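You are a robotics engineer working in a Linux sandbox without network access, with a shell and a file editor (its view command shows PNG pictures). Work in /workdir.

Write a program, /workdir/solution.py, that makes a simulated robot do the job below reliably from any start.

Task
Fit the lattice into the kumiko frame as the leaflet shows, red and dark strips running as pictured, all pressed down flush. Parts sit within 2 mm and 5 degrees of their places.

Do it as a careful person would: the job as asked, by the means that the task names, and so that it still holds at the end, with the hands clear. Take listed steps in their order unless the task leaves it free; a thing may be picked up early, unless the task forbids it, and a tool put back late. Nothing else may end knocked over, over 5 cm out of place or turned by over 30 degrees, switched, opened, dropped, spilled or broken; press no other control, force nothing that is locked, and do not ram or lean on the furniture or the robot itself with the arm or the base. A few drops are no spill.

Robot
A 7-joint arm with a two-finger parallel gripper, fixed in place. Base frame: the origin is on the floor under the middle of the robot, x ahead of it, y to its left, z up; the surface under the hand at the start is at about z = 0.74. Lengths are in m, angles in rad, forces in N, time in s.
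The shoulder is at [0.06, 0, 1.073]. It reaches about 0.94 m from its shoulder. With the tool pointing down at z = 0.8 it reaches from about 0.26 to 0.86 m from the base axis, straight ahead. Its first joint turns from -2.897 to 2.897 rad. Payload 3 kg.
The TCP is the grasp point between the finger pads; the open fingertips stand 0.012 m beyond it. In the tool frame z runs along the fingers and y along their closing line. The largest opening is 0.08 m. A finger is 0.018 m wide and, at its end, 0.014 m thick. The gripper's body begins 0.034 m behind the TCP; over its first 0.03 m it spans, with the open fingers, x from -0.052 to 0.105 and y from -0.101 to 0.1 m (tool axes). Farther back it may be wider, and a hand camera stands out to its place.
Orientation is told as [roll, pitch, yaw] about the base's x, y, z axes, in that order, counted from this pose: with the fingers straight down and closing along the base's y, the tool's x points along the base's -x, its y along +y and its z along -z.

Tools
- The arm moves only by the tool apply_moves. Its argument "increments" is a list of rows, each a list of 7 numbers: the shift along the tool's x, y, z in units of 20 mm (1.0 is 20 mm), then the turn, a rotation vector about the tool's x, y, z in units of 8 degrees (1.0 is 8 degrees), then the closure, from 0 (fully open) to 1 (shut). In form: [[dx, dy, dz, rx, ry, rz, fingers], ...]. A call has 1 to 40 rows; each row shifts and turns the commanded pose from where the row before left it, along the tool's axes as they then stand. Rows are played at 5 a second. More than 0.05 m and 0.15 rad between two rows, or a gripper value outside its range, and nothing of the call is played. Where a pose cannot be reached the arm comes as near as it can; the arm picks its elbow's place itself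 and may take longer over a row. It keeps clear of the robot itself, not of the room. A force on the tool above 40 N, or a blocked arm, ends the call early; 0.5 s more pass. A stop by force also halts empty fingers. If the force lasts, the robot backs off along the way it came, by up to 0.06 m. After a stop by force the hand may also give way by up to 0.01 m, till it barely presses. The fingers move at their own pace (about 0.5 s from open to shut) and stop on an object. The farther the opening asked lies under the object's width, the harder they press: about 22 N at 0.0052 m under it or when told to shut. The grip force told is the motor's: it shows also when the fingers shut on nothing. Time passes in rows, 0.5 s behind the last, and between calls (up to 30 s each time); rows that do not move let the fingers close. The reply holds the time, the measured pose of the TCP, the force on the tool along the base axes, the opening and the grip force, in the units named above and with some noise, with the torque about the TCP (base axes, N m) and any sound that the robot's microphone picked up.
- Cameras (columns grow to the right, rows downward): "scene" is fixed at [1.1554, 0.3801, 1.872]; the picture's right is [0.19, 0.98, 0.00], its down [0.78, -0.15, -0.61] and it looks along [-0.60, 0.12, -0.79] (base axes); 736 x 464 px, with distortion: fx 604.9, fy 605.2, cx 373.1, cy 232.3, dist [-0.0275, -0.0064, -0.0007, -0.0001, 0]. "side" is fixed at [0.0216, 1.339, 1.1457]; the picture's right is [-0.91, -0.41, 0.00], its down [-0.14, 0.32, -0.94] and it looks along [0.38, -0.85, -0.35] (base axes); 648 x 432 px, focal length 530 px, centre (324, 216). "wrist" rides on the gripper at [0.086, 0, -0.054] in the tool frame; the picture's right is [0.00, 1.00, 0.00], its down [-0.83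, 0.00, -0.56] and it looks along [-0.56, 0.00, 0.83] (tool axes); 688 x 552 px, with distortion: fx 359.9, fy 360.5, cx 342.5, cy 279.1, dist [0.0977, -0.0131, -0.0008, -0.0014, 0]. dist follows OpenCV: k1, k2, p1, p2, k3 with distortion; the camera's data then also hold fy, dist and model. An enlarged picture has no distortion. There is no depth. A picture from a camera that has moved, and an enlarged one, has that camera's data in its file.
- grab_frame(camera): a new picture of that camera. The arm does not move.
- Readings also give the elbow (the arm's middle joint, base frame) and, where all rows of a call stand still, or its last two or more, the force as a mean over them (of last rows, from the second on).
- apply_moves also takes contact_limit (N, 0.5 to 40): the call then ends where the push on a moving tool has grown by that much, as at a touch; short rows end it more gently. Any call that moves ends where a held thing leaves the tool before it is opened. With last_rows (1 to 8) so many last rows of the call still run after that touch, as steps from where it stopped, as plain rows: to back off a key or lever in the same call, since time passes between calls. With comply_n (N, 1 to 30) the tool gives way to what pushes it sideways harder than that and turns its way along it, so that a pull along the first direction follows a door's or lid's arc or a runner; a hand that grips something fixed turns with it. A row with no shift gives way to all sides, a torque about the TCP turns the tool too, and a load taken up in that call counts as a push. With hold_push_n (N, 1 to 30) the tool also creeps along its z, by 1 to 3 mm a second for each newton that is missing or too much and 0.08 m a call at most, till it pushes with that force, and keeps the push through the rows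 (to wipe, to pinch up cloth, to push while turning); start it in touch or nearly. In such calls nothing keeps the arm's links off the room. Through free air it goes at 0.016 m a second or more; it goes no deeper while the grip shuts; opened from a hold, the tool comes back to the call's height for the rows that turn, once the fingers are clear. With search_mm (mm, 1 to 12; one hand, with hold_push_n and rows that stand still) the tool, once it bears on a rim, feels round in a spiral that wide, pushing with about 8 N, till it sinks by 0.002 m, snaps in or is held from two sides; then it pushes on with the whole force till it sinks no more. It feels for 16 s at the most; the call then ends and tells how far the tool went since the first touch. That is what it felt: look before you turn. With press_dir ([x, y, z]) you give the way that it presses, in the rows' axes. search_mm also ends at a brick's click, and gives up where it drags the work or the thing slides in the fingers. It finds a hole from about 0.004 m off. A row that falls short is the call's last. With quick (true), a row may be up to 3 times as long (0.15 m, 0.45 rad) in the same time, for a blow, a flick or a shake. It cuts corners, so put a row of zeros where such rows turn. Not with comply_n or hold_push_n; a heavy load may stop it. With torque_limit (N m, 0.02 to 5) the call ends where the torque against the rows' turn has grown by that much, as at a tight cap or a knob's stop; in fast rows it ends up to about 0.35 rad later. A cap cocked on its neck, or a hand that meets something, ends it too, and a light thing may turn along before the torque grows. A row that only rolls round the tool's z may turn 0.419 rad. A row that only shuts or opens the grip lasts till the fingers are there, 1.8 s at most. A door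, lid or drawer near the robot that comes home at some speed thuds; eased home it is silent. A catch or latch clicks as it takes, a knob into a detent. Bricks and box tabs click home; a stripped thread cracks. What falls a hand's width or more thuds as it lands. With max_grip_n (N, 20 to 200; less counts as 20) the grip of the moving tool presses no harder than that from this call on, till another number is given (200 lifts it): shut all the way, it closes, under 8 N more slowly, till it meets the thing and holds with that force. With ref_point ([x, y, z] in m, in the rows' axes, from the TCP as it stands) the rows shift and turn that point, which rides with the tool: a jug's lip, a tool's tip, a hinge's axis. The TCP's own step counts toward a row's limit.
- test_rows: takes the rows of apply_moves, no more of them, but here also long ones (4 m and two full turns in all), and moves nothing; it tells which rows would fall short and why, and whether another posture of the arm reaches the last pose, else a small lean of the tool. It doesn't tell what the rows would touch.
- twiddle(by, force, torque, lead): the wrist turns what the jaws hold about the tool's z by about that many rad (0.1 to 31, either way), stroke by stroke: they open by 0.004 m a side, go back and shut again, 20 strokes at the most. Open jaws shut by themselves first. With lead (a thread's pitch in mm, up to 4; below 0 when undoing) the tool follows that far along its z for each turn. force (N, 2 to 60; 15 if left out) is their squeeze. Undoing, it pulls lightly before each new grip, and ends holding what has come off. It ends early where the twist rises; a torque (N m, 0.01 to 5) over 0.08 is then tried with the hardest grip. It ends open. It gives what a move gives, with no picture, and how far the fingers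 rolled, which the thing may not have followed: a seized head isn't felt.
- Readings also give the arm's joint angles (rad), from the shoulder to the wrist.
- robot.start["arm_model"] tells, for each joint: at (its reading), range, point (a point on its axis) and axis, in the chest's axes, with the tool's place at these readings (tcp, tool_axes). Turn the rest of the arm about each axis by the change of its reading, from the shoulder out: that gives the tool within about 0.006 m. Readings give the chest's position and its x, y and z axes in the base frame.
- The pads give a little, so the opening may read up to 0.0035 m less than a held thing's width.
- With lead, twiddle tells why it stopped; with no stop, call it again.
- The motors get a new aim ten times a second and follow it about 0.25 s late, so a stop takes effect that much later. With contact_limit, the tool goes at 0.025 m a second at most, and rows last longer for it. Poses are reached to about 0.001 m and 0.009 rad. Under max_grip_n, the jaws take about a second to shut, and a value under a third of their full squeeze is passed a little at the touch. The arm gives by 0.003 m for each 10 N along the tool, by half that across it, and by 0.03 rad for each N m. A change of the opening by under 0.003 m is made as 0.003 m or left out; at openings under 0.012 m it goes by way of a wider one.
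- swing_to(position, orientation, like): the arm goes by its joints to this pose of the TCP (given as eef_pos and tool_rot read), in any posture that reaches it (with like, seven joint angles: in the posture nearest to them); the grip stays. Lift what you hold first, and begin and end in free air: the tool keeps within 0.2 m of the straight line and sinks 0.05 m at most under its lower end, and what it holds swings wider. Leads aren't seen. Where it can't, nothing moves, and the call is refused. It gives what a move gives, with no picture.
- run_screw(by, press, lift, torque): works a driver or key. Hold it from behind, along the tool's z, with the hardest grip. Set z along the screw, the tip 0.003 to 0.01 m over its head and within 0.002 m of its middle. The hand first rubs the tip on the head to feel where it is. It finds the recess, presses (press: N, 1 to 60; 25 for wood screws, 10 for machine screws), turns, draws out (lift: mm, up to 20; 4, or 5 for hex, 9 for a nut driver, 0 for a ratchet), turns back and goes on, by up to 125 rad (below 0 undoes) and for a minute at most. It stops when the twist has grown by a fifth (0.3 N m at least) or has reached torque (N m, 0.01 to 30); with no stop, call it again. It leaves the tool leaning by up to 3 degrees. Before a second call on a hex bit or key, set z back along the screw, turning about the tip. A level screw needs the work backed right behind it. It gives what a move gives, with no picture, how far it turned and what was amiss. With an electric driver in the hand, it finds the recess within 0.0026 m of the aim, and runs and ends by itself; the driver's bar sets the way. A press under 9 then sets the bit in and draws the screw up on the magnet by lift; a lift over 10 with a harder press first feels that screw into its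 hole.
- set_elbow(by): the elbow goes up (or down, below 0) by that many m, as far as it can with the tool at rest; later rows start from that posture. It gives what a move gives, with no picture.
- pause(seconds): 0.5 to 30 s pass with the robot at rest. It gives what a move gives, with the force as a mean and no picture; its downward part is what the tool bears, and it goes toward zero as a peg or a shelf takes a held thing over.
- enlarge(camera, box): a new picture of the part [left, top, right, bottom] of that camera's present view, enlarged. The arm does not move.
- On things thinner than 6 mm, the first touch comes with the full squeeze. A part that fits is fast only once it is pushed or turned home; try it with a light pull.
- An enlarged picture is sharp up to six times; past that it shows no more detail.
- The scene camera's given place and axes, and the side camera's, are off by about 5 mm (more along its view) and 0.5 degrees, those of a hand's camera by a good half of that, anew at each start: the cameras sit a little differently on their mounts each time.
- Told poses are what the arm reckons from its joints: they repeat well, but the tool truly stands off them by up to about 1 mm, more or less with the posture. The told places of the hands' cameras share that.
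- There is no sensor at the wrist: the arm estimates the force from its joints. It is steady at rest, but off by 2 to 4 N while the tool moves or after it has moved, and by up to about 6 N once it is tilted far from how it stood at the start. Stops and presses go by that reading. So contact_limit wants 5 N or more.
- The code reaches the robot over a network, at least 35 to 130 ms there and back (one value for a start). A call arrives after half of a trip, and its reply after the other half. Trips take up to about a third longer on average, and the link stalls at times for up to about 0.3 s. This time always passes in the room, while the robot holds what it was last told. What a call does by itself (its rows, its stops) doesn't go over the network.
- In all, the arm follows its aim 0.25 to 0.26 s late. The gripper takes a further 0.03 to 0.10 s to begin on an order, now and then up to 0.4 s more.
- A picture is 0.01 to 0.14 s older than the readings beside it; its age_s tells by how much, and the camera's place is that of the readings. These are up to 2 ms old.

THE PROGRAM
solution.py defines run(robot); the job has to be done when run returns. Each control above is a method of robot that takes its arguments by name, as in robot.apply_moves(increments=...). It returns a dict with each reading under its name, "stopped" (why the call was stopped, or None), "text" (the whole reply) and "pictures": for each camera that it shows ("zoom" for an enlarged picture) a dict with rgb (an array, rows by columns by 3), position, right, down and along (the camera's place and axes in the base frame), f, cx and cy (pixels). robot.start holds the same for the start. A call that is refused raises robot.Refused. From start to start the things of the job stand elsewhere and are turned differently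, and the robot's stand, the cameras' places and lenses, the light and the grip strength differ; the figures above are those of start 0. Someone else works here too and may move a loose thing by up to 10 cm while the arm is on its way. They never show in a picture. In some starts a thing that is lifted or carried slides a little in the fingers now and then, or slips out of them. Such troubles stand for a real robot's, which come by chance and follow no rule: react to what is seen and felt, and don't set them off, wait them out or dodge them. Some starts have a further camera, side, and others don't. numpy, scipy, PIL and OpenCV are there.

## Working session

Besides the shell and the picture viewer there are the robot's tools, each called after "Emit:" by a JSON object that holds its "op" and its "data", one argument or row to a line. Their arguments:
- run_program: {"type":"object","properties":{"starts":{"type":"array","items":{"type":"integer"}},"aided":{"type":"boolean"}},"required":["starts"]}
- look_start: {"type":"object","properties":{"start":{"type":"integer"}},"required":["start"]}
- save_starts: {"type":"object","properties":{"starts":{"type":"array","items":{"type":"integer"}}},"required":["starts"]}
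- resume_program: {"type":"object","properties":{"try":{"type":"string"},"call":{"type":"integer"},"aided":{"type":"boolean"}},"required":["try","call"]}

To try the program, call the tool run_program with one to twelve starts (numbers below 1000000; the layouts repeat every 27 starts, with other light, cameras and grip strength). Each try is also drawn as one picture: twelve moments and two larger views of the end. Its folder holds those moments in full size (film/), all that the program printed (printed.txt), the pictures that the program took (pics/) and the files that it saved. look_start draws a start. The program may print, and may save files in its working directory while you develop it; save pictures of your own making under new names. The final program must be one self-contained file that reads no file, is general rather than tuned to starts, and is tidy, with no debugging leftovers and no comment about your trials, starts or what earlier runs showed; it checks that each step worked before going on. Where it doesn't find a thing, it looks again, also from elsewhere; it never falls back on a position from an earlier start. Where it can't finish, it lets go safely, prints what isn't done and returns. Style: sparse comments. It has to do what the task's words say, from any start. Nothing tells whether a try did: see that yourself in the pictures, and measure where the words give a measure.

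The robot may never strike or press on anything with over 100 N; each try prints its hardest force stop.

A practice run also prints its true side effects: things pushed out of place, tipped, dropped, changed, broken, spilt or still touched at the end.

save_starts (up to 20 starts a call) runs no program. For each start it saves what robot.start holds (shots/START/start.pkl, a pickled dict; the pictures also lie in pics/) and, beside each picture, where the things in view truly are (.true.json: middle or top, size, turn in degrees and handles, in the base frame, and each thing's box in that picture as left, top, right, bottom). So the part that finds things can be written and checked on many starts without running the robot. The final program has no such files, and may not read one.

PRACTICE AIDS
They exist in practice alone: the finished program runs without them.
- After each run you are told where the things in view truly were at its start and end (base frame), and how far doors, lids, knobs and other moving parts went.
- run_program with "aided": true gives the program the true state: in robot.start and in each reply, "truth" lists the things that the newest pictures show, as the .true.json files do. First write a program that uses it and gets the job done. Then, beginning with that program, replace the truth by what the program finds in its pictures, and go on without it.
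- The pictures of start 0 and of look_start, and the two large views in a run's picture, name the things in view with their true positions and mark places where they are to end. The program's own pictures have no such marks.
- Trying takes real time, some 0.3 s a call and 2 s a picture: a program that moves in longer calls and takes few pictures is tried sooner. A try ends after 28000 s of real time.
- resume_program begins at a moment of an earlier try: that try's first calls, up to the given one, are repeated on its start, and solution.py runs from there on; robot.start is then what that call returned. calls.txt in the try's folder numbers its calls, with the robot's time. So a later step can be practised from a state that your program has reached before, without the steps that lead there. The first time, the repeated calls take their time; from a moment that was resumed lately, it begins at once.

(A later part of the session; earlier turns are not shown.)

```bash
cd /workdir/dev; cat m1_base.py m2_view.py m3_arm.py
```

```text
"""Fits the kumiko lattice into its frame.

Kit axes: origin in the middle of the frame's top, u along the long bars, v toward the leaflet.
Part axes: x along the part, y through its thickness, z up as it sits in the finished panel.
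"""
import copy
import itertools
from collections import namedtuple

import cv2
import numpy as np
from scipy.spatial.transform import Rotation

MM = 1e-3
DEG = np.pi / 180
X, Y, Z = np.eye(3)

Kind = namedtuple("Kind", "name colour length thick point notches notch_side count")
LONG = Kind("long bar", "pale", 186 * MM, 6 * MM, 0, (-28 * MM, 28 * MM), 1, 2)
SHORT = Kind("short bar", "pale", 172 * MM, 6 * MM, 0, (-28 * MM, 28 * MM), -1, 2)
RED = Kind("red strip", "red", 70 * MM, 5 * MM, 2.5 * MM, (0,), 1, 5)
DARK = Kind("dark strip", "dark", 70 * MM, 5 * MM, 2.5 * MM, (0,), -1, 5)
KINDS = (LONG, SHORT, RED, DARK)
HEIGHT = 15 * MM
PLAY = 0.15 * MM
ROUNDING = 0.12 * MM

FRAME_HALF = np.array([105, 97]) * MM
OPENING_HALF = 81 * MM
BAR_AT = 28 * MM
MAT_HALF = np.array([400, 160]) * MM
MAT_SHIFT = 10 * MM
MAT_Z = -18 * MM
TABLE_Z = -27 * MM
LABEL = np.array([[-397, -146], [-285, -116]]) * MM
ROUGH_TOP = 0.74 - TABLE_Z
LEAFLET_HALF = 210 * MM
LEAFLET_SLOPE = 306 * MM
LEAFLET_LEAN = 30 * DEG


class Trouble(Exception):
    """A step did not work out."""


def turn(vector):
    return Rotation.from_rotvec(vector).as_matrix()


def turn_of(matrix):
    return Rotation.from_matrix(matrix).as_rotvec()


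def unit(v):
    return v / np.linalg.norm(v, axis=-1, keepdims=True)


def wrap(angle):
    return (angle + np.pi) % (2 * np.pi) - np.pi


class Pose:
    def __init__(self, p=(0, 0, 0), R=None):
        self.p = np.array(p, float)
        self.R = np.eye(3) if R is None else R

    def __matmul__(self, other):
        return Pose(self.p + self.R @ other.p, self.R @ other.R)

    def inverse(self):
        return Pose(-self.R.T @ self.p, self.R.T)

    def out(self, points):
        return np.asarray(points) @ self.R.T + self.p

    def into(self, points):
        return (np.asarray(points) - self.p) @ self.R

    def shifted(self, by):
        return Pose(self.p + by, self.R)

    def nudged(self, step):
        """Shifted by step[:3] and turned by step[3:], both in its own axes."""
        return self @ Pose(step[:3], turn(step[3:6]))

    @property
    def yaw(self):
        return np.arctan2(self.R[1, 0], self.R[0, 0])


def level(p, yaw):
    return Pose(p, turn(Z * yaw))


def distance(a, b):
    """A shift and a turn in one number, with a radian as 0.1 m."""
    return np.linalg.norm(a.p - b.p) + 0.1 * np.linalg.norm(turn_of(a.R.T @ b.R))
BOX_GRID = np.array(list(itertools.product(np.linspace(-1, 1, 7), repeat=3)))


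class View:
    """A picture with its camera; mount is the correction to the camera's told place."""

    def __init__(self, picture, mount=None):
        self.rgb = np.ascontiguousarray(picture["rgb"])
        self.size = np.array(self.rgb.shape[1::-1])
        axes = np.stack([picture["right"], picture["down"], picture["along"]], 1)
        self.told = Pose(picture["position"], Rotation.from_matrix(axes).as_matrix())
        self.pose = self.told if mount is None else self.told.nudged(mount)
        self.f = np.array([picture["f"], picture.get("fy", picture["f"])])
        self.centre = np.array([picture["cx"], picture["cy"]])
        self.dist = picture.get("dist")
        self.smooth = cv2.GaussianBlur(self.rgb.astype(np.float32), (0, 0), 0.7)
        self.hidden = np.zeros(self.rgb.shape[:2], np.uint8)

    def project(self, points, pose=None):
        local = (pose or self.pose).into(points)
        xy = local[..., :2] / np.maximum(local[..., 2:], 1e-3)
        xy = np.clip(xy, -2, 2)
        if self.dist is not None:
            k1, k2, p1, p2, k3 = self.dist
            x, y = xy[..., 0], xy[..., 1]
            r = np.minimum(x * x + y * y, 2.5)
            gain = 1 + r * (k1 + r * (k2 + r * k3))
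            xy = np.stack([x * gain + 2 * p1 * x * y + p2 * (r + 2 * x * x),
                           y * gain + p1 * (r + 2 * y * y) + 2 * p2 * x * y], -1)
        return xy * self.f + self.centre

    def covered(self, boxes, margin=0.0):
        """The pixels that the boxes cover."""
        mask = np.zeros(self.rgb.shape[:2], np.uint8)
        for pose, half in boxes:
            points = pose.out(BOX_GRID * (half + margin))
            local = self.pose.into(points)
            ahead = local[:, 2] > 0.01
            if ahead.any():
                flat = (local[ahead, :2] / local[ahead, 2:]).astype(np.float32)
                ring = points[ahead][cv2.convexHull(flat, returnPoints=False)[:, 0]]
                ring = np.linspace(ring, np.roll(ring, -1, 0), 16, axis=1).reshape(-1, 3)
                cv2.fillPoly(mask, [np.round(self.project(ring) * 8).astype(np.int32)], 255, shift=3)
        return mask > 0

    def hide(self, boxes, margin=0.0):
        self.hidden[self.covered(boxes, margin)] = 255

    def shows(self, pixels):
        inside = np.all((pixels >= 2) & (pixels <= self.size - 3), -1)
        return inside & (sample(self.hidden, pixels) == 0)

    def pixel_size(self, points):
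        return self.pose.into(points)[..., 2] / self.f[0]


def sample(image, pixels):
    shape = pixels.shape[:-1]
    count = int(np.prod(shape))
    grid = np.zeros((count // 256 + 1, 256, 2), np.float32)
    grid.reshape(-1, 2)[:count] = pixels.reshape(-1, 2)
    values = cv2.remap(image, grid, None, cv2.INTER_LINEAR, borderMode=cv2.BORDER_REPLICATE)
    return values.reshape((-1,) + image.shape[2:])[:count].reshape(shape + image.shape[2:])


def plane_grid(pose, us, vs):
    u, v = np.meshgrid(us, vs)
    return pose.out(np.stack([u, v, 0 * u], -1))


def hues(rgb):
    """Log ratios red/green and green/blue, and log brightness."""
    r, g, b = np.moveaxis(np.log(rgb + 4.0), -1, 0)
    return np.stack([r - g, g - b, g], -1)


def find_kit(view, around, half):
    """Rough pose of the frame, known by white paper in oak on the green mat; None if not in view."""
    cell = 3 * MM
    steps = np.arange(-half, half, cell)
    grid = plane_grid(Pose([around[0], around[1], ROUGH_TOP - 8 * MM]), steps, steps)
    pixels = view.project(grid)
    seen = view.shows(pixels)
    rg, gb, light = np.moveaxis(hues(sample(view.smooth, pixels)), -1, 0)
    green = seen & (rg < -0.17) & (gb > 0)
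    white = seen & (light > np.log(130)) & (rg > -0.15) & (rg + gb < 0.33)
    oak = seen & (rg > 0.05) & (rg + gb > 0.45)
    reach = np.arange(-0.41, 0.411, cell)
    x, y = np.meshgrid(reach, reach)
    best, found = 0, None
    for yaw in np.arange(0, 180, 3) * DEG:
        u = x * np.cos(yaw) + y * np.sin(yaw)
        v = y * np.cos(yaw) - x * np.sin(yaw)
        box = lambda a, b: (abs(u) < a) & (abs(v) < b)
        zones = ((white, box(0.072, 0.072)), (oak, box(*FRAME_HALF) & ~box(0.083, 0.083)),
                 (green, box(0.15, 0.14) & ~box(0.118, 0.11)), (green, box(*MAT_HALF) & ~box(0.15, 1)))
        shares = [cv2.filter2D(mask.astype(np.float32), -1, zone.astype(np.float32) / zone.sum(),
                               borderType=cv2.BORDER_CONSTANT) for mask, zone in zones]
        score = np.prod(shares[:3], 0) * (0.3 + shares[3])
        at = np.unravel_index(score.argmax(), score.shape)
        if score[at] > best:
            best, found = score[at], level([*grid[at][:2], ROUGH_TOP], yaw)
    return found if best > 0.2 else None


DOWN = np.diag([-1.0, 1.0, -1.0])
SHOULDER = np.array([0.06, 0, 1.073])
UPPER_ARM, FOREARM, WRIST_BACK, WRIST_ASIDE = 0.3266, 0.3928, 0.207, 0.088
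FOREARM_BEND = 12.1 * DEG
WIND_MIDDLE, WIND_RANGE = 0.785, 2.65
STEP = np.array([MM] * 3 + [0.5 * DEG] * 3)
TIGHT = STEP * (0.15, 0.15, 0.6, 0.45, 0.45, 0.17)
LOOSE = STEP * 0.7
FULL_GAP = 80 * MM
TIP = 12 * MM
FINGER_HALF = 9 * MM
CAMERA = Pose([0.086, 0, -0.054], turn(Y * -34 * DEG) @ turn(Z * 90 * DEG))


def hand(p, yaw, pitch=0.0, roll=0.0):
    """Hand pose; the camera looks toward yaw, and straight down at a pitch of 34 degrees."""
    return Pose(p, turn(Z * yaw) @ turn(Y * pitch) @ turn(X * roll) @ DOWN)


def swung(pose, step):
    """Shifted by step[:3] and turned by step[3:], both in the base's axes."""
    return Pose(pose.p + step[:3], turn(step[3:]) @ pose.R)


def bearing(p):
    return np.arctan2(p[1] - SHOULDER[1], p[0] - SHOULDER[0])


def lean_and_heading(pose):
    """Splits a hand pose; the heading is unwrapped the way the last joint has to go."""
    axis = np.cross(-Z, pose.R[:, 2])
    size = np.linalg.norm(axis)
    lean = axis * np.arctan2(size, -pose.R[2, 2]) / max(size, 1e-12)
    middle = bearing(pose.p) + WIND_MIDDLE
    return lean, middle + wrap(Pose(R=turn(-lean) @ pose.R @ DOWN).yaw - middle)


def heading(pose):
    return lean_and_heading(pose)[1]


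def glide(a, b, stride=0.04):
    """Evenly spaced hand poses after a, up to b."""
    (lean_a, yaw_a), (lean_b, yaw_b) = lean_and_heading(a), lean_and_heading(b)
    swing = abs(yaw_b - yaw_a) + np.linalg.norm(lean_b - lean_a)
    count = int(max(np.linalg.norm(b.p - a.p) / stride, swing / min(0.14, 8 * stride))) + 1
    return [Pose(a.p + t * (b.p - a.p), turn(lean_a + t * (lean_b - lean_a))
                 @ turn(Z * (yaw_a + t * (yaw_b - yaw_a))) @ DOWN)
            for t in np.arange(1, count + 1) / count]


def posture(pose):
    """Elbow, wrist and the reach to spare, with the elbow up."""
    axis = pose.R[:, 2]
    flange = pose.p - WRIST_BACK * axis
    forward = unit(flange - SHOULDER)
    for _ in range(4):
        wrist = flange - WRIST_ASIDE * unit(forward - (forward @ axis) * axis)
        span = np.linalg.norm(wrist - SHOULDER)
        out = (wrist - SHOULDER) / span
        up = unit(Z - out[2] * out)
        ahead = min((span ** 2 + UPPER_ARM ** 2 - FOREARM ** 2) / (2 * span), UPPER_ARM)
        elbow = SHOULDER + ahead * out + np.sqrt(max(UPPER_ARM ** 2 - ahead ** 2, 0)) * up
        forward = turn(np.cross(up, out) * FOREARM_BEND) @ unit(wrist - elbow)
    return elbow, wrist, UPPER_ARM + FOREARM - span


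def spare_reach(pose):
    """Below zero where the arm is too short, too folded or wound too far."""
    if abs(heading(pose) - bearing(pose.p) - WIND_MIDDLE) > WIND_RANGE:
        return -1.0
    spare = posture(pose)[2]
    return spare if spare < 0.46 else -1.0


class Boxes:
    def __init__(self, boxes):
        self.p = np.array([pose.p for pose, _ in boxes])
        self.R = np.array([pose.R for pose, _ in boxes])
        self.half = np.array([half for _, half in boxes])

    def gaps(self, pose, others):
        """Separation, below zero for an overlap, of each box (carried by pose) from each of the others."""
        n, m = len(self.p), len(others.p)
        mine, theirs = pose.R @ self.R, others.R
        a, b = mine.transpose(0, 2, 1)[:, None], theirs.transpose(0, 2, 1)[None]
        crossed = np.cross(a[:, :, :, None], b[:, :, None] + 1e-7 * np.array([1, 2, 3])).reshape(n, m, 9, 3)
        axes = np.concatenate([np.broadcast_to(a, (n, m, 3, 3)), np.broadcast_to(b, (n, m, 3, 3)), unit(crossed)], 2)
        apart = abs(axes @ (others.p - pose.out(self.p)[:, None])[..., None])
        apart -= abs(axes @ mine[:, None]) @ self.half[:, None, :, None]
        apart -= abs(axes @ theirs[None]) @ others.half[None, :, :, None]
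        return apart.max((2, 3))

    def distances(self, points):
        local = np.einsum("nmi,mij->nmj", points[:, None] - self.p, self.R)
        return np.linalg.norm(np.maximum(abs(local) - self.half, 0), axis=-1)


def block(low, high, pose=Pose()):
    low, high = np.array(low, float), np.array(high, float)
    return pose @ Pose((low + high) / 2), abs(high - low) / 2


def finger_blocks(gap):
    return [block((-wide, side * gap / 2, low), (wide, side * (gap / 2 + thick), high))
            for wide, thick, low, high in ((FINGER_HALF, 0.014, -0.008, TIP), (0.0105, 0.027, -0.036, -0.008))
            for side in (-1, 1)]


HAND_BLOCKS = [block((-0.034, -0.102, -0.11), (0.034, 0.102, -0.034)),
               block((-0.053, -0.045, -0.14), (0, 0.045, -0.034)),
               block((0, -0.045, -0.1), (0.115, 0.045, -0.034))]


def arm_balls(pose):
    """Centres and radii of balls around the wrist and the forearm."""
    elbow, wrist, _ = posture(pose)
    axis = pose.R[:, 2]
    across = unit(np.cross(axis, wrist - elbow))
    centres = [pose.p - back * axis for back in (0.13, 0.19, 0.24)]
    centres += [wrist + t * (elbow - wrist) + s * across for t in (0, 0.17, 0.35, 0.6, 1) for s in (-0.055, 0, 0.055)]
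    return np.array(centres), np.r_[[0.052] * 3, [0.058] * 15]


class Arm:
    """Keeps the commanded pose, from which the rows count, and the latest readings."""

    def __init__(self, robot):
        self.robot = robot
        self.mount = np.zeros(6)
        self.read(robot.start)
        self.aim = self.tcp
        self.opening = min(self.gap, FULL_GAP)

    def read(self, reply):
        self.tcp = Pose(reply["eef_pos"], Rotation.from_euler("xyz", reply["tool_rot"]).as_matrix() @ DOWN)
        self.force = np.array(reply["force"])
        self.gap = reply["finger_gap"]
        self.stopped = reply.get("stopped")

    def rows(self, poses):
        rows, last = [], self.aim
        for pose in poses:
            step = last.inverse() @ pose
            rows.append([float(x) for x in (*step.p / 0.02, *turn_of(step.R) / (8 * DEG), 1 - self.opening / FULL_GAP)])
            last = pose
        return rows

    def play(self, poses, **options):
        """Runs through the poses; False if the robot stopped on the way."""
        for first in range(0, len(poses), 40):
            chunk = poses[first:first + 40]
            self.read(self.robot.apply_moves(increments=self.rows(chunk), **options))
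            self.aim = self.tcp if self.stopped else chunk[-1]
            if self.stopped:
                return False
        return True

    def go(self, *goals, stride=0.04, rest=0, **options):
        poses = [self.aim]
        for goal in goals:
            poses += glide(poses[-1], goal, stride)
        return self.play(poses[1:] + poses[-1:] * rest, **options)

    def settle(self, goal, tolerance=TIGHT, tries=25):
        """Comes closer to goal than the arm's smallest step: each axis that is off goes out and back."""
        self.go(goal, stride=0.01, rest=1)
        for count in range(tries):
            miss = np.r_[self.tcp.p - goal.p, turn_of(self.tcp.R @ goal.R.T)]
            off = abs(miss) > tolerance * (1 + count / tries)
            if not off.any():
                break
            known = np.clip(miss, -STEP / 2, STEP / 2)
            self.aim = swung(self.aim, (miss - 0.75 * known) * off)
            away = off * STEP * (2.2 + count * 0.618 % 1) * np.r_[-np.sign(miss[:2]), 1, 0.7, 0.7, 1]
            self.play([swung(goal, away), goal, goal])

    def grip(self, opening):
        self.opening = float(np.clip(opening, 0, FULL_GAP))
        self.play([self.aim] * 2)

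    def picture(self, around=None, margin=0.0):
        """A wrist picture, enlarged to the given points if there are any."""
        if around is None:
            picture = self.robot.grab_frame(camera="wrist")["pictures"]["wrist"]
        else:
            lens = View(self.robot.start["pictures"]["wrist"])
            camera = (self.tcp @ CAMERA).nudged(self.mount)
            pixels = lens.project(around, camera)
            pad = margin / camera.into(around)[:, 2].min() * lens.f[0]
            low, high = np.maximum(pixels.min(0) - pad, 0), np.minimum(pixels.max(0) + pad, lens.size)
            half = lens.size / 2 * np.clip(((high - low) / lens.size).max(), 1 / 6, 1)
            middle = np.clip((low + high) / 2, half, lens.size - half)
            box = [int(x) for x in (*middle - half, *middle + half)]
            picture = self.robot.enlarge(camera="wrist", box=box)["pictures"]["zoom"]
        return self.framed(picture)

    def framed(self, picture):
        view = View(picture, self.mount)
        view.tcp = self.tcp
        view.hide([(self.tcp @ pose, half) for pose, half in finger_blocks(self.gap)], 1.5 * MM)
        return view
```

```bash
cd /workdir/dev; cat m4_fit.py m5_parts.py
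```

```text
class Edges:
    """Points along straight edges, given as (start, end, normal of one face, normal of the other)."""

    def __init__(self, segments, spacing, fewest=1):
        rows = []
        for start, end, first, second in segments:
            start, end = np.array(start, float), np.array(end, float)
            count = max(int(np.ceil(np.linalg.norm(end - start) / spacing)), fewest)
            step = (end - start) / count
            rows += [(start + (i + 0.5) * step, step, first, second) for i in range(count)]
        table = np.array(rows, float)
        self.step, self.faces = table[:, 1], table[:, 2:]
        self.at = table[:, 0] - ROUNDING * self.faces.sum(1) * (1 - self.faces.prod(1).sum(1, keepdims=True))


Sight = namedtuple("Sight", "view edges image")
Trace = namedtuple("Trace", "at normal found noise scale tried")


def trace(sight, camera, reach):
    """Searches across the edges: in a colour image for any step, in a grey one for a fall at the outline."""
    view, edges, image = sight
    facing = np.einsum("nkj,nj->nk", edges.faces, unit(camera.p - edges.at)) > 0
    pixels = view.project(edges.at, camera)
    keep = (facing.any(1) if image.ndim == 3 else facing.sum(1) == 1) & view.shows(pixels)
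    keep &= camera.into(edges.at)[:, 2] > 0.02
    at, pixels = edges.at[keep], pixels[keep]
    along = view.project(at + edges.step[keep], camera) - pixels
    normal = unit(along[:, ::-1] * (1, -1) + 1e-9)
    outward = view.project(at + edges.faces[keep].sum(1) * MM, camera) - pixels
    normal *= np.where((normal * outward).sum(1) < 0, -1, 1)[:, None]
    scale = camera.into(at)[:, 2] / view.f[0]
    span = np.maximum(reach / scale, 2)
    count = int(2 * span.max(initial=2)) + 3
    offsets = np.arange(-count, count + 1) / 2
    line = pixels[:, None] + offsets[:, None] * normal[:, None]
    profile = np.mean([sample(image, line + t * along[:, None]) for t in (-0.4, -0.2, 0, 0.2, 0.4)], 0)
    fall = profile[:, :-4] - profile[:, 4:]
    strength = fall
    if image.ndim == 3:
        strength = np.linalg.norm(fall, axis=-1) / np.sqrt(100 * profile.mean((1, 2))[:, None] + 500)
    offsets = offsets[2:-2]
    middle = strength[:, 1:-1]
    peaks = (middle >= strength[:, :-2]) & (middle > strength[:, 2:]) & view.shows(line[:, 3:-3])
    near = np.maximum(1 - 0.5 * (offsets[1:-1] / span[:, None]) ** 2, 0) * (abs(offsets[1:-1]) <= span[:, None])
    merit = np.where(peaks, middle * near, 0)
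    row, best = np.arange(len(at)), merit.argmax(1) + 1
    before, top, after = (strength[row, best + k] for k in (-1, 0, 1))
    offset = offsets[best] + 0.25 * (before - after) / np.minimum(before - 2 * top + after, -1e-9)
    good = merit.max(1, initial=0) > 0.05
    noise = np.hypot(0.25 + 0.05 / np.maximum(top, 0.05), 0.04 * MM / scale)
    found = pixels + offset[:, None] * normal
    tried = good | np.isfinite(strength[:, len(offsets) // 2])
    return Trace(at[good], normal[good], found[good], noise[good], scale[good], tried.sum())


def fit(sights, cameras, spread, reaches, start=None):
    """Least squares on traced edges.

    cameras(x) gives each sight's camera in the axes of its edges, spread the expected size of each x.
    Returns x and, for each sight, the number of edge points that agree and that were looked for.
    """
    spread = np.array(spread, float)
    x = np.zeros(len(spread)) if start is None else np.array(start, float)
    for reach in reaches:
        traces = [trace(sight, camera, reach) for sight, camera in zip(sights, cameras(x))]
        noise = np.concatenate([t.noise for t in traces])
        tolerance = np.maximum(1.5 * noise, reach / 4 / np.concatenate([t.scale for t in traces]))

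        def misses(x):
            return np.concatenate([((sight.view.project(t.at, camera) - t.found) * t.normal).sum(1)
                                   for sight, camera, t in zip(sights, cameras(x), traces)])

        miss = misses(x)
        slopes = np.stack([misses(x + step) - miss for step in np.eye(len(x)) * 1e-5], 1) / 1e-5
        change = np.zeros(len(x))
        for _ in range(6):
            weight = 1 / (1 + ((miss + slopes @ change) / tolerance) ** 2) ** 2 / np.hypot(noise, tolerance) ** 2
            normal = slopes.T @ (weight[:, None] * slopes) + np.diag(spread ** -2)
            change = -np.linalg.solve(normal, slopes.T @ (weight * miss) + x / spread ** 2)
        x = x + change
    agree = abs(miss + slopes @ change) < 2 * tolerance
    ends = np.cumsum([len(t.at) for t in traces])[:-1]
    return x, np.array([(a.sum(), t.tried) for a, t in zip(np.split(agree, ends), traces)])


def share(counts):
    agreeing, tried = np.reshape(counts, (-1, 2)).sum(0)
    return agreeing / max(tried, 8)


def fit_body(sights, pose, spread, reaches):
    """Refines the pose of the body whose edges the sights hold."""
    x, counts = fit(sights, lambda x: [pose.nudged(x).inverse() @ s.view.pose for s in sights], spread, reaches)
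    return pose.nudged(x), counts


def frame_sides():
    """For each side of the frame: outward and along directions, outer half size, and the slots' far end."""
    for sign in (-1, 1):
        yield sign * X, Y, FRAME_HALF[0], LONG.length / 2 + PLAY
        yield sign * Y, X, FRAME_HALF[1], SHORT.length / 2 + PLAY


def frame_outline():
    """Where the oak meets the mat or the paper."""
    segments = []
    for out, along, outer, _ in frame_sides():
        for at, face, foot in ((outer, out, MAT_Z), (OPENING_HALF, -out, -HEIGHT)):
            for z, cap in ((0, Z), (foot, -Z)):
                segments.append((at * out - 0.065 * along + z * Z, at * out + 0.065 * along + z * Z, face, cap))
    return Edges(segments, 6 * MM)


def frame_rim(bars=()):
    """The edges of the frame's top, with those of the bars whose middles are given."""
    segments = []
    slot = LONG.thick / 2 + PLAY
    for middle in bars:
        aside = unit(middle * (1, 1, 0))
        along = np.cross(aside, Z)
        for side, (low, high) in itertools.product((-1, 1), ((-0.078, -0.034), (-0.022, 0.022), (0.034, 0.078))):
            edge = (BAR_AT + side * LONG.thick / 2) * aside
            segments.append((edge + low * along, edge + high * along, side * aside, Z))
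    for out, along, outer, end in frame_sides():
        segments.append((outer * out - 0.07 * along, outer * out + 0.07 * along, out, Z))
        for low, high in ((-0.08, -0.032), (-0.024, 0.024), (0.032, 0.08)):
            segments.append((OPENING_HALF * out + low * along, OPENING_HALF * out + high * along, -out, Z))
        for at in (-BAR_AT, BAR_AT):
            if any(at * along @ middle > 1e-4 for middle in bars):
                continue
            segments.append((end * out + (at - 2.5 * MM) * along, end * out + (at + 2.5 * MM) * along, -out, Z))
            for side in (-1, 1):
                wall = (at + side * slot) * along
                segments.append(((OPENING_HALF + 0.7 * MM) * out + wall, (end - 0.7 * MM) * out + wall, -side * along, Z))
    return Edges(segments, 6 * MM, 5)


FRAME_OUTLINE, FRAME_RIM = frame_outline(), frame_rim()


def warmth(view):
    rg, gb, _ = np.moveaxis(hues(view.smooth), -1, 0)
    return (rg + gb).astype(np.float32)


def calibrate(views, kit):
    """Finds the frame and the camera's true mount together, from views around the frame."""
    def cameras(x):
        back = kit.nudged(x[:6]).inverse()
        return [back @ view.told.nudged(x[6:]) for view in views]

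    spread = [0.02, 0.02, 0.01, 0.002, 0.002, 0.05] + [0.004] * 3 + [0.006] * 3
    rough = [Sight(view, FRAME_OUTLINE, warmth(view)) for view in views]
    x, _ = fit(rough, cameras, spread, np.array([20, 14, 8, 4, 2]) * MM)
    fine = [Sight(view, FRAME_RIM, view.smooth) for view in views]
    x, counts = fit(fine, cameras, spread, np.array([1.5, 1.2, 1, 0.8]) * MM, x)
    return kit.nudged(x[:6]), x[6:], share(counts)
def part_edges(kind, spacing, notches):
    """The edges of a part; without notches, their places are left out at the top and the bottom."""
    a, b, c, p = kind.length / 2, kind.thick / 2, HEIGHT / 2, kind.point
    half = [(a - p, -b), (a, 0), (a - p, b)] if p else [(a, -b), (a, b)]
    ring = np.array([(sign * x, sign * y, 0) for sign in (1, -1) for x, y in half])
    normals = unit(np.cross(np.roll(ring, -1, 0) - ring, Z))
    cuts = [n + s * (b + PLAY) for n in kind.notches for s in (-1, 1)]
    segments = []
    for start, end, normal, before in zip(ring, np.roll(ring, -1, 0), normals, np.roll(normals, 1, 0)):
        segments.append((start - 0.85 * c * Z, start + 0.85 * c * Z, normal, before))
        for side in (-1, 1):
            stops = [start, end]
            if abs(normal[1]) > 0.9 and (side == kind.notch_side or not notches):
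                stops = [np.array([x, start[1], 0]) for x in (p - a, *cuts, a - p)]
            segments += [(s + side * c * Z, e + side * c * Z, normal, side * Z) for s, e in zip(stops[::2], stops[1::2])]
    if notches:
        top = kind.notch_side * Z
        for x, wall in zip(cuts, itertools.cycle((X, -X))):
            segments.append((x * X - 0.8 * b * Y + c * top, x * X + 0.8 * b * Y + c * top, top, wall))
            segments += [(x * X + s * b * Y + 0.1 * c * top, x * X + s * b * Y + 0.9 * c * top, s * Y, s * Y) for s in (-1, 1)]
    return Edges(segments, spacing)


OUTLINES = {kind: part_edges(kind, 3.5 * MM, False) for kind in KINDS}
DETAILS = {kind: part_edges(kind, 2 * MM, True) for kind in KINDS}


class Part:
    def __init__(self, kind, pose, quality=1.0):
        self.kind, self.pose, self.quality = kind, pose, quality

    @property
    def half(self):
        return np.array([self.kind.length, self.kind.thick, HEIGHT]) / 2

    @property
    def box(self):
        return self.pose, self.half

    @property
    def tilt(self):
        return np.arccos(np.clip(self.pose.R[2, 2], -1, 1))

    def spine(self, count=9):
        return self.pose.out(np.linspace(-1, 1, count)[:, None] * self.half[0] * X)

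    def overlaps(self, other):
        return any(np.mean(Boxes([a.box]).distances(b.spine()) < 9 * MM) > 0.5 for a, b in ((self, other), (other, self)))


def floor_level(points):
    """Height of the bare furniture under points, both in kit axes."""
    u, v = abs(points[..., 0]), points[..., 1]
    on_mat = (u < MAT_HALF[0]) & (abs(v - MAT_SHIFT) < MAT_HALF[1])
    on_frame = (u < FRAME_HALF[0]) & (abs(v) < FRAME_HALF[1])
    inside = np.maximum(u, abs(v)) < OPENING_HALF
    return np.select([inside, on_frame, on_mat], [-HEIGHT, 0, MAT_Z], TABLE_Z)


def ramp(values, low, high):
    return np.clip((values - low) / (high - low), 0, 1)


def against_ground(view, own, region):
    """Hues less those of the bare surface that fills the region."""
    small, inside = own[::4, ::4], region[::4, ::4]
    if inside.sum() < 20:
        return np.zeros_like(own)
    ground = typical = np.median(small[inside], 0)
    width = 0.003 * view.f[0] / (view.pose.p[2] - ROUGH_TOP - MAT_Z)
    for tolerance in (2, 1.3, 1):
        bare = inside & (np.linalg.norm((small - ground) / (0.07, 0.1, 0.3), axis=-1) < tolerance)
        sums = cv2.GaussianBlur(np.dstack([small, 1 + 0 * bare]).astype(np.float32) * bare[..., None], (0, 0), width)
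        ground = (sums[..., :3] + 0.002 * typical) / (sums[..., 3:] + 0.002)
    return own - cv2.resize(ground, tuple(view.size))


def mark_foreground(view, mat, table, paper, wood):
    """Stores how much each pixel looks like a bar and like a strip; on wood a bar can't be told."""
    own = hues(view.smooth).astype(np.float32)
    clear = (view.hidden == 0) & ~wood
    rg, gb, light = np.moveaxis(against_ground(view, own, mat & clear & ~paper), -1, 0)
    on_mat = ramp(rg + 0.15 * np.maximum(light, 0), 0.08, 0.26)
    rg, gb, light = np.moveaxis(against_ground(view, own, table & clear), -1, 0)
    on_table = ramp(np.hypot(rg + 0.2 * light, gb + 0.25 * light) + 0.3 * np.maximum(light, 0), 0.07, 0.15)
    rg, gb, light = np.moveaxis(against_ground(view, own, paper & clear), -1, 0)
    on_paper = ramp(rg + gb + 0.15 * np.minimum(light, 0), 0.06, 0.22)
    either = np.minimum(on_mat, on_table).astype(np.float32)
    width = int(2.2 * MM * view.f[0] / (view.pose.p[2] - ROUGH_TOP - MAT_Z)) * 2 + 1
    either = cv2.morphologyEx(either, cv2.MORPH_OPEN, cv2.getStructuringElement(cv2.MORPH_ELLIPSE, (width, width)))
    standing_out = np.select([paper, mat, table], [on_paper, on_mat, on_table], either)
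    stained = ramp(own[..., 0] - 0.6 * own[..., 1], 0.04, 0.16)
    view.bars = np.where(wood, np.nan, standing_out).astype(np.float32)
    view.strips = np.where(wood, stained, standing_out).astype(np.float32)
    view.telling = (~wood | (stained > 0.5)).astype(np.float32)
    view.white = np.percentile(own[::4, ::4, 2], 90)


def solid_spots(views, kit, centre, half):
    """Places, in kit axes, that stand out in every view that shows them."""
    cell = 2 * MM
    flat = plane_grid(Pose(centre * (1, 1, 0)), *(np.arange(-h, h, cell) for h in half))
    floor = floor_level(flat)
    best = np.zeros(floor.shape)
    for rise in (3 * MM, 7 * MM, 12 * MM, 18 * MM):
        points = kit.out(flat + (floor + rise)[..., None] * Z)
        total, seen = 0, 0
        for view in views:
            pixels = view.project(points)
            weight = view.shows(pixels) * sample(view.telling, pixels) * (view.pixel_size(points) < 1.6 * MM)
            total, seen = total + weight * sample(view.strips, pixels), seen + weight
        best = np.maximum(best, (seen > 1.5) * total / np.maximum(seen, 1))
    return flat[best > 0.72][:, :2]


def straight_runs(spots):
    """Splits a cloud of spots into straight stretches: (middle, yaw, length)."""
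    while len(spots) > 30:
        best = []
        for yaw in np.arange(0, 180, 2) * DEG:
            along, across = (spots @ turn(Z * yaw)[:2, :2]).T
            lanes = np.round(across / (4 * MM)).astype(int)
            counts = np.bincount(lanes - lanes.min())
            for lane in np.argsort(counts)[-3:] + lanes.min():
                members = np.flatnonzero(lanes == lane)
                members = members[np.argsort(along[members])]
                run = max(np.split(members, np.flatnonzero(np.diff(along[members]) > 0.012) + 1), key=len)
                if len(run) > len(best):
                    best = run
        if len(best) < 25:
            return
        for _ in range(3):
            middle = spots[best].mean(0)
            way = np.linalg.svd(spots[best] - middle, full_matrices=False)[2][0]
            along, across = (spots - middle) @ way, (spots - middle) @ (-way[1], way[0])
            low, high = along[best].min(), along[best].max()
            best = np.flatnonzero((abs(across) < 9 * MM) & (along > low - 3 * MM) & (along < high + 3 * MM))
        yield middle + way * (low + high) / 2, np.arctan2(way[1], way[0]), high - low
        spots = np.delete(spots, best, 0)


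def fit_part(views, kind, pose, reaches):
    near = [view for view in views if view.pixel_size(pose.p) < 1.6 * MM
            and view.shows(view.project(Part(kind, pose).spine())).any()]
    if len(near) < 2:
        return Part(kind, pose, 0.0)
    sights = [Sight(view, OUTLINES[kind], view.strips if kind.point else view.bars) for view in near]
    pose, counts = fit_body(sights, pose, [0.008, 0.005, 0.005, 0.3, 0.1, 0.1], np.array(reaches) * MM)
    return Part(kind, pose, share(counts))


def sharpen(part, views):
    """Refines a part's pose by all its edges."""
    sights = [Sight(view, DETAILS[part.kind], view.smooth) for view in views if view.pixel_size(part.pose.p) < 1.3 * MM]
    if len(sights) < 2:
        return part
    pose, counts = fit_body(sights, part.pose, [0.002, 0.002, 0.002, 0.15, 0.03, 0.03], np.array([2, 1.5, 1, 0.7]) * MM)
    return Part(part.kind, pose, (part.quality + share(counts)) / 2)


def face_colours(part, views, along, height):
    """Colours on the side of the part that each view faces, with how squarely it is seen."""
    for view in views:
        eye = unit(part.pose.into(view.pose.p))
        points = part.pose.out([(x, np.sign(eye[1]) * part.half[1], height) for x in along])
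        pixels = view.project(points)
        if view.shows(pixels).all():
            yield sample(view.smooth, pixels), abs(eye[1]) / view.pixel_size(points[0]) * MM


def colour_of(part, views):
    """Red, dark or pale, by the part's uppermost face."""
    up = part.pose.R[2] * (0, 1, 1)
    face = np.sign(up) * part.half * (abs(up) == abs(up).max())
    points = part.pose.out(np.array([-0.7, -0.55, 0.55, 0.7])[:, None] * part.half * X + face)
    seen = np.concatenate([(hues(sample(view.smooth, pixels)) - (0, 0, view.white))[view.shows(pixels)]
                           for view in views for pixels in [view.project(points)]])
    rg, gb, light = np.median(seen, 0) if len(seen) else (0, 0, 0)
    return "red" if rg > 0.46 else "dark" if 2 * (rg - 0.6 * gb) - light > 0.45 else "pale"


def notch_side(part, views):
    """Above zero where the notches show at the part's +z, below zero where at its -z."""
    evidence = 0
    for side, notch in itertools.product((-1, 1), part.kind.notches):
        for colours, weight in face_colours(part, views, notch + np.array([-7, 0, 7]) * MM, side * 4.5 * MM):
            evidence += side * weight * np.linalg.norm(np.log(colours + 8).T @ (0.5, -1, 0.5))
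    return evidence


def guesses(kit, kind, middle, yaw, length):
    """Poses in which a part of this kind could make a stretch."""
    spare = abs(kind.length - length) / 2
    for shift in (0,) if spare < 6 * MM else (-spare, spare):
        line = level((*middle, 0), yaw) @ Pose(X * shift)
        floor = floor_level(Part(kind, line).spine(7)[1:-1])
        for roll, rise in ((0, HEIGHT / 2), (90 * DEG, kind.thick / 2)):
            for base in {floor.max(), floor.mean()}:
                yield kit @ line @ Pose(Z * (base + rise), turn(X * roll))


def find_parts(views, kit, centre, half):
    """The parts that lie within half of centre (kit axes), from views with their foreground marked."""
    found = []
    for stretch in straight_runs(solid_spots(views, kit, centre, half)):
        length = stretch[2]
        if length < 0.035:
            continue
        for kinds in ((RED,),) * int(length < 0.12) + ((LONG, SHORT),):
            part = max((fit_part(views, kind, pose, (7, 5, 3.5, 2.5, 1.5, 1.2))
                        for kind in kinds for pose in guesses(kit, kind, *stretch)), key=lambda p: p.quality)
            colour = colour_of(part, views)
            if part.quality > 0.4 and (colour == "pale") == (part.kind.colour == "pale"):
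                part.kind = DARK if colour == "dark" else part.kind
                if notch_side(part, views) * part.kind.notch_side < 0:
                    part.pose = part.pose @ Pose(R=turn(X * np.pi))
                found.append(sharpen(part, views))
                break
    parts = []
    for part in sorted(found, key=lambda p: -p.quality):
        if not any(part.overlaps(other) for other in parts):
            parts.append(part)
    return parts
```

```bash
cd /workdir/dev; cat m6_room.py m7_grasp.py m8_hold.py
```

```text
def whiteness(rgb):
    rg, gb, light = np.moveaxis(hues(rgb), -1, 0)
    return (rg > -0.17) & (rg + gb < 0.3) & (light > np.log(70))


def leaflet_face(foot):
    return foot @ Pose(R=turn(X * (90 * DEG - LEAFLET_LEAN)))


def leaflet_foot(kit):
    return kit @ Pose([0, MAT_SHIFT + MAT_HALF[1] + 0.018, TABLE_Z])


def share_white(views, points):
    """For each row of points, the share of their sightings that is white."""
    white, seen = 0, 0
    for view in views:
        pixels = view.project(points)
        shown = view.shows(pixels)
        white = white + (whiteness(sample(view.smooth, pixels)) & shown).sum(-1)
        seen = seen + shown.sum(-1)
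    return white / (seen + 10)


def face_leaflet(views, kit):
    """The kit, turned so that v points to the leaflet."""
    def score(pose):
        sheet = plane_grid(leaflet_face(leaflet_foot(pose)), np.linspace(-0.19, 0.19, 30), np.linspace(0.02, 0.29, 20))
        return sum(share_white([view], sheet.reshape(-1, 3)) for view in views)

    return max((kit, kit @ level((0, 0, 0), np.pi)), key=score)


def find_leaflet(views, foot):
    """Refines the leaflet's place by its white border."""
    def border(inset):
        side = np.linspace(0.01, LEAFLET_SLOPE - 0.01, 20)
        lines = [np.c_[0 * side + s * (LEAFLET_HALF - inset), side, 0 * side] for s in (-1, 1)]
        across = np.linspace(-0.2, 0.2, 40)
        return np.concatenate(lines + [np.c_[across, 0 * across + inset, 0 * across]])

    for shift, swing, count in ((0.12, 0.2, 8), (0.02, 0.04, 4), (0.006, 0.012, 3)):
        steps = np.linspace(-1, 1, 2 * count + 1)
        options = [foot @ level((a * shift, b * shift, 0), c * swing) for a, b, c in itertools.product(steps, repeat=3)]
        inner, outer = (np.array([leaflet_face(o).out(points) for o in options])
                        for points in (border(s * max(shift / count, 4 * MM)) for s in (1, -1)))
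        foot = options[np.argmax(share_white(views, inner) - share_white(views, outer))]
    return foot


HAND = Boxes(HAND_BLOCKS)


class Room:
    """What is known to stand where, and how the hand gets around it."""

    def __init__(self, arm):
        self.arm = arm
        self.kit = self.leaflet = None
        self.loose, self.fitted = [], []

    def fixtures(self):
        rim = FRAME_HALF + 0.011
        boxes = [block((-2, -2, TABLE_Z - 0.2), (2, 2, TABLE_Z), self.kit),
                 block((*-MAT_HALF, TABLE_Z), (*MAT_HALF, MAT_Z), self.kit @ Pose(Y * MAT_SHIFT)),
                 block((-LEAFLET_HALF - 0.004, -0.002, -0.006), (LEAFLET_HALF + 0.004, LEAFLET_SLOPE + 0.004, 0.003),
                       leaflet_face(self.leaflet)),
                 block((-LEAFLET_HALF, 0.14, 0), (LEAFLET_HALF, 0.2, 0.24), self.leaflet),
                 block((*-FRAME_HALF, MAT_Z), (*FRAME_HALF, -HEIGHT), self.kit)]
        for out, along, outer, _ in frame_sides():
            wide = along * (along[:2] @ FRAME_HALF)
            boxes.append(block(OPENING_HALF * out - wide + MAT_Z * Z, outer * out + wide, self.kit))
        for signs in itertools.product((-1, 1), repeat=2):
            boxes.append(block((*(rim - 0.05) * signs, MAT_Z), (*rim * signs, -9 * MM), self.kit))
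        return boxes

    def obstacles(self, but=None):
        return Boxes(self.fixtures() + [part.box for part in self.loose if part is not but])

    @staticmethod
    def clearance(pose, carried, obstacles):
        """Room to spare for the fingers with what they carry, the hand and the arm."""
        centres, radii = arm_balls(pose)
        return min(carried.gaps(pose, obstacles).min(), HAND.gaps(pose, obstacles).min() - 3 * MM,
                   (obstacles.distances(centres).min(1) - radii).min() - 6 * MM)

    def travel(self, goal, load=None, stride=0.04, rest=0):
        """Goes to goal by the lowest free way; load is the held part's box in the hand's axes."""
        arm, obstacles = self.arm, self.obstacles()
        carried = Boxes(finger_blocks(max(arm.gap, arm.opening)) + ([load] if load else []))
        need = min(6 * MM, *(self.clearance(end, carried, obstacles) - 0.5 * MM for end in (arm.aim, goal)))

        def raised(pose, height):
            return pose.shifted(Z * max(self.kit.p[2] + height - pose.p[2], 0))

        def drawn_in(pose):
            u, v, z = self.kit.into(pose.p)
            p = self.kit.out([u, min(v, -0.02), z])
            out = (p - SHOULDER) * (1, 1, 0)
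            return Pose(p - out * max(1 - 0.68 / np.linalg.norm(out), 0), pose.R)

        def free(way):
            poses = [pose for a, b in zip([arm.aim] + way, way) for pose in glide(a, b, 0.015)]
            return all(spare_reach(pose) > -1 * MM for pose in poses) and all(
                self.clearance(pose, carried, obstacles) >= need for pose in poses)

        for height in (0.03, 0.06, 0.13, 0.2, 0.3):
            a, b = raised(arm.aim, height), raised(goal, height)
            for way in ([a, b, goal], [a, drawn_in(a), drawn_in(b), b, goal]):
                way = [pose for last, pose in zip([arm.aim] + way, way) if distance(last, pose) > 1e-6]
                if free(way):
                    if not arm.go(*way, stride=stride, rest=rest):
                        raise Trouble(f"stopped on the way: {arm.stopped}")
                    return
        raise Trouble("no free way for the hand")

    def viewpoint(self, eye, target, spread=0.3):
        """A free hand pose with the camera near eye and the target clear of the fingers."""
        obstacles, fingers = self.obstacles(), Boxes(finger_blocks(FULL_GAP))
        now = heading(self.arm.aim)
        options = []
        for pull, yaw, pitch in itertools.product((0, 0.04, 0.08, 0.14), now + np.arange(12) * 30 * DEG, (0, 17, 34)):
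            R = hand((0, 0, 0), yaw, pitch * DEG).R
            pose = Pose(eye - pull * unit((eye - SHOULDER) * (1, 1, 0)) - R @ CAMERA.p, R)
            x, y, z = (pose @ CAMERA).into(target)
            if abs(x) < 1.4 * spread * z and -0.1 - spread < y / z < min(spread - 0.1, 0.1):
                options.append((abs(heading(pose) - now) + 40 * pull + 0.01 * pitch, pose))
        for _, pose in sorted(options, key=lambda option: option[0]):
            if spare_reach(pose) > 0.012 and self.clearance(pose, fingers, obstacles) > 0.015:
                return pose
        return None

    def view(self, eye, target, spread=0.3, around=None):
        pose = self.viewpoint(eye, target, spread)
        if pose is None:
            return []
        self.travel(pose, rest=1)
        return [self.arm.picture(around)]

    def locate(self):
        """Finds the kit and the leaflet, and how the wrist camera sits."""
        arm = self.arm
        arm.grip(FULL_GAP)
        arm.go(arm.aim.shifted(Z * max(1.08 - arm.aim.p[2], 0.005)))
        scene = View(arm.robot.grab_frame(camera="scene")["pictures"]["scene"])
        hint = find_kit(scene, (0.5, 0.1), 0.75)
        spots = [] if hint is None else [hint.p]
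        spots += [SHOULDER + 0.6 * turn(Z * a * DEG) @ X for a in (0, 40, -40, 80, -80)]
        for spot in spots:
            pose = hand((*spot[:2], 1.08), bearing(spot), 25 * DEG)
            arm.go(pose.shifted(0.03 * pose.R[:, 2] * (1, 1, 0)), rest=1)
            first = arm.picture()
            kit = find_kit(first, spot, 0.4)
            if kit is not None:
                break
        else:
            raise Trouble("the frame is not in view")
        self.kit = face_leaflet([scene, first], kit)
        self.leaflet = leaflet_foot(self.kit)
        views = [first]
        for angle, pitch, height in ((-1, 0, 0.13), (0, 34, 0.14), (0.8, 0, 0.12), (2.6, 0, 0.13)):
            self.travel(hand(self.kit.p + Z * height, bearing(self.kit.p) + angle, pitch * DEG), rest=1)
            views.append(arm.picture())
        self.kit, arm.mount, quality = calibrate(views, self.kit)
        if quality < 0.6:
            raise Trouble("the frame's edges are not found")
        for view in views:
            view.pose = view.told.nudged(arm.mount)
        return views

    def sweep(self):
        """Views from above that cover the mat and its surroundings."""
        stops = [(0.42, 0.06), (0.3, -0.1), (0.17, 0.08), (0, -0.1), (-0.17, 0.08), (-0.3, -0.1), (-0.42, 0.06)]
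        views = []
        for u, v in stops:
            views += self.view(self.kit.out([u, v, 0.3]), self.kit.out([0.95 * u, 0.5 * v, MAT_Z]), 0.2)
        return views

    def prepare(self, view):
        """Marks what the leaflet hides and what stands out in a view."""
        _, mat, sheet, prop, panel, *oak = self.fixtures()
        view.hide([sheet, prop], 4 * MM)
        top = mat[0] @ Pose(Z * mat[1][2]), (mat[1] - 3 * MM) * (1, 1, 0)
        label = block((*LABEL[0], MAT_Z), (*LABEL[1], MAT_Z), self.kit)
        wood = view.covered(oak + [label] + [part.box for part in self.fitted], 1.5 * MM)
        view.hide([part.box for part in self.fitted if part.kind.point], 1 * MM)
        mark_foreground(view, view.covered([top]), ~view.covered([mat], 3 * MM), view.covered([panel]), wood)
        return view
Pinch = namedtuple("Pinch", "pose gap held across")
PAD = np.array([(x, 0, z) for x in np.linspace(-8, 8, 17) for z in np.linspace(-5.5, 11.5, 18)]) * MM
ENDS, FACES, EDGES = range(3)


def stands(part):
    """True where the part's thickness lies about level, so that it can be taken by its faces."""
    return abs(part.pose.R[2, 1]) < 0.55


def pinch(room, part, obstacles, across, side, offset, depth, pitch=0.0, roll=0.0, twist=0.0):
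    """A grip along one of the part's axes, or None; with roll or twist the closing fingers turn the part."""
    closing = side * part.pose.R[:, across]
    down = unit(closing[2] * closing - Z)
    along = np.cross(closing, down)
    swing = turn(Z * twist) @ turn(along * roll)
    R = swing @ np.stack([along, closing, down], 1) @ turn(Y * pitch)
    grip = part.pose.p + offset * along
    toe = np.array([np.clip(-R[2, 0] * 0.03, -7 * MM, 7 * MM), 0, TIP])
    top = HEIGHT / 2 if stands(part) else part.half[1]
    pose = Pose(grip + down * (depth - top) - R @ toe, R)
    if spare_reach(pose) < 1.5 * MM:
        return None
    width = (2 * part.half[across] + 2 * FINGER_HALF * np.sin(abs(twist))) / np.cos(twist) + HEIGHT * np.sin(abs(roll))
    face = part.half * ((1, 0.4, 1) if across == ENDS else 1)
    after = Pose(grip - swing @ (offset * along), swing @ part.pose.R)
    for spare, rise in itertools.product((10 * MM, 5 * MM), (0, 0.8 * MM, 1.6 * MM, 2.6 * MM, 4 * MM, 5.5 * MM)):
        raised, fingers = pose.shifted(Z * rise), Boxes(finger_blocks(width + spare))
        held = raised.inverse() @ after
        if np.all(abs(held.into(PAD)) <= face, 1).sum() < (7 if across == ENDS else 18):
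            continue
        if all(room.clearance(raised.nudged(np.r_[0, 0, -back, 0, 0, 0]), fingers, obstacles) > 0.6 * MM for back in (0, 0.02)):
            return Pinch(raised, width + spare, held, across) if not twist or sweeps_free(room, part, grip, twist) else None
    return None


def sweeps_free(room, part, pivot, twist):
    body, obstacles = Boxes([(Pose(), part.half)]), room.obstacles(but=part)
    poses = [Pose(pivot + Z * 2.5 * MM, turn(Z * twist * t)) @ part.pose.shifted(-pivot) for t in (0.33, 0.67, 1)]
    return all(body.gaps(pose, obstacles).min() > 0.5 * MM for pose in poses)


def square_pinches(room, part):
    """Grips from straight above that suit for fitting; a bar's end comes to lie under the camera."""
    if part.tilt > 5 * DEG:
        return []
    offset = 0 if part.kind.point else part.half[0] - 0.075
    depth = 5.5 * MM if part.kind is DARK else 8.5 * MM
    obstacles = room.obstacles(but=part)
    options = [pinch(room, part, obstacles, FACES, side, offset, depth) for side in (1, -1)]
    return [p for p in options if p and p.held.p[2] < TIP - depth + HEIGHT / 2 + 1 * MM]


def any_pinches(room, part):
    """All sorts of grips, the plainest first."""
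    obstacles = room.obstacles(but=part)
    pitches = np.array([0, -8, 8, -15, 15, -22, 22, -30, 30, 39, 48]) * DEG
    rolls = np.array([0, -9, 9, -18, 18] if stands(part) else [0]) * DEG
    twists = np.array([0, -20, 20, -40, 40]) * DEG
    offsets = np.linspace(-1, 1, 5 if part.kind.point else 9) * (part.half[0] - 0.012)
    options = list(itertools.product([FACES if stands(part) else EDGES], (1, -1), offsets, pitches, rolls, twists))
    if part.kind.point:
        offsets = (0,) if stands(part) else (0, -3 * MM, 3 * MM)
        options += itertools.product([ENDS], (1, -1), offsets, pitches, [0], [0])

    def awkward(option):
        across, _, offset, pitch, roll, twist = option
        return 0.6 * (across == ENDS) + 8 * abs(offset) + abs(pitch) + 2 * abs(roll) + 2 * abs(twist)

    depth = 10.5 * MM if stands(part) else part.kind.thick - 0.7 * MM
    for option in sorted(options, key=awkward):
        found = pinch(room, part, obstacles, *option[:3], depth, *option[3:])
        if found:
            found.pose.dbg = option
            yield found
FINE = {kind: part_edges(kind, 0.7 * MM, True) for kind in KINDS}


def picked(edges, keep):
    edges = copy.copy(edges)
    edges.at, edges.step, edges.faces = edges.at[keep], edges.step[keep], edges.faces[keep]
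    return edges


def held_edges(part, camera):
    """Groups of a held part's edges that the camera sees past the fingers; both poses are in the hand's axes."""
    edges = FINE[part.kind]
    at, way = part.pose.out(edges.at), abs(unit(edges.step))
    facing = (np.einsum("nkj,nj->nk", edges.faces, unit(part.pose.into(camera.p) - edges.at)) > 0).any(1)
    ahead, on_top = at[:, 0] > 0.016, edges.at[:, 2] > HEIGHT / 2 - 0.3 * MM
    at_end, sparse = abs(edges.at[:, 0]) > part.half[0] - 3 * MM, np.arange(len(at)) % 3 == 0
    across = way[:, 1] > 0.5
    sides = sparse & ((way[:, 0] > 0.9) & (ahead | on_top & (at[:, 0] < -0.04)) | (way[:, 2] > 0.9) & at_end & ahead)
    foot = ahead & across & at_end & ~on_top
    tops = across & on_top & (ahead | (abs(edges.at[:, 1]) < 1.7 * MM))
    return [picked(edges, keep & facing) for keep in (sides, foot, tops)]


def support(views, edges, pose, shifts):
    """For each shift of a body, how clearly its edges show in the views."""
    total, count = 0, 1
    for view in views:
        at = pose.out(edges.at) + shifts[:, None]
        pixels = view.project(at)
        along = view.project(at[0] + edges.step @ pose.R.T) - pixels[0]
        step = unit(along[:, ::-1] * (1, -1) + 1e-9) * np.maximum(0.2 * MM / view.pixel_size(at[0]), 1)[:, None]
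        a, b = (np.sqrt(sample(view.smooth, pixels + side * step)) for side in (1, -1))
        seen = view.shows(pixels)
        total, count = total + (np.tanh(np.linalg.norm(a - b, axis=-1)) * seen).sum(1), count + seen.sum(1)
    return total / count


def fit_held(views, part):
    """Where a part that rests level sits in the hand, and how well that fits the views."""
    tcp = views[0].tcp
    camera = tcp.inverse() @ views[0].pose
    bare = [copy.copy(view) for view in views]
    for view in bare:
        view.hidden = 0 * view.hidden
    best = Part(part.kind, part.pose, 0.0)
    for slid in (0, -4, 4, -8, 8, -12, 12):
        shifts = plane_grid(Pose(R=tcp.R), (slid + np.arange(-2.2, 2.3, 0.2)) * MM, np.arange(-2.4, 2.5, 0.2) * MM).reshape(-1, 3)
        options = []
        for roll in (0, -0.025, 0.025, -0.05, 0.05, -0.075, 0.075):
            rolled = Part(part.kind, part.pose @ Pose(R=turn(X * roll)))
            score = np.prod([support(bare, edges, tcp @ rolled.pose, shifts) for edges in held_edges(rolled, camera)], 0)
            options.append((score.max() * (1 - abs(roll)), rolled.pose.shifted(shifts[score.argmax()] @ tcp.R)))
        guess = Part(part.kind, max(options, key=lambda option: option[0])[1])
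        sights = [Sight(view, edges, view.smooth) for edges in held_edges(guess, camera) for view in bare]
        pose, counts = fit_body(sights, tcp @ guess.pose, [0.0005, 0.0005, 0.0001, 0.015, 0.005, YS], np.array([0.5, 0.4, 0.4]) * MM)
        quality = min(share(group) for group in np.split(counts, 3)) - 0.01 * abs(slid)
        if quality > best.quality:
            best = Part(part.kind, tcp.inverse() @ pose, quality)
        if best.quality > 0.65:
            break
    return best


YS = 0.002


def fit_frame(views, kit, bars):
    sights = [Sight(view, frame_rim(bars), view.smooth) for view in views]
    kit, counts = fit_body(sights, kit, [0.002, 0.002, 0.001, 0.003, 0.003, 0.01], np.array([2.5, 1.8, 1, 0.7, 0.5]) * MM)
    return kit, share(counts)
```

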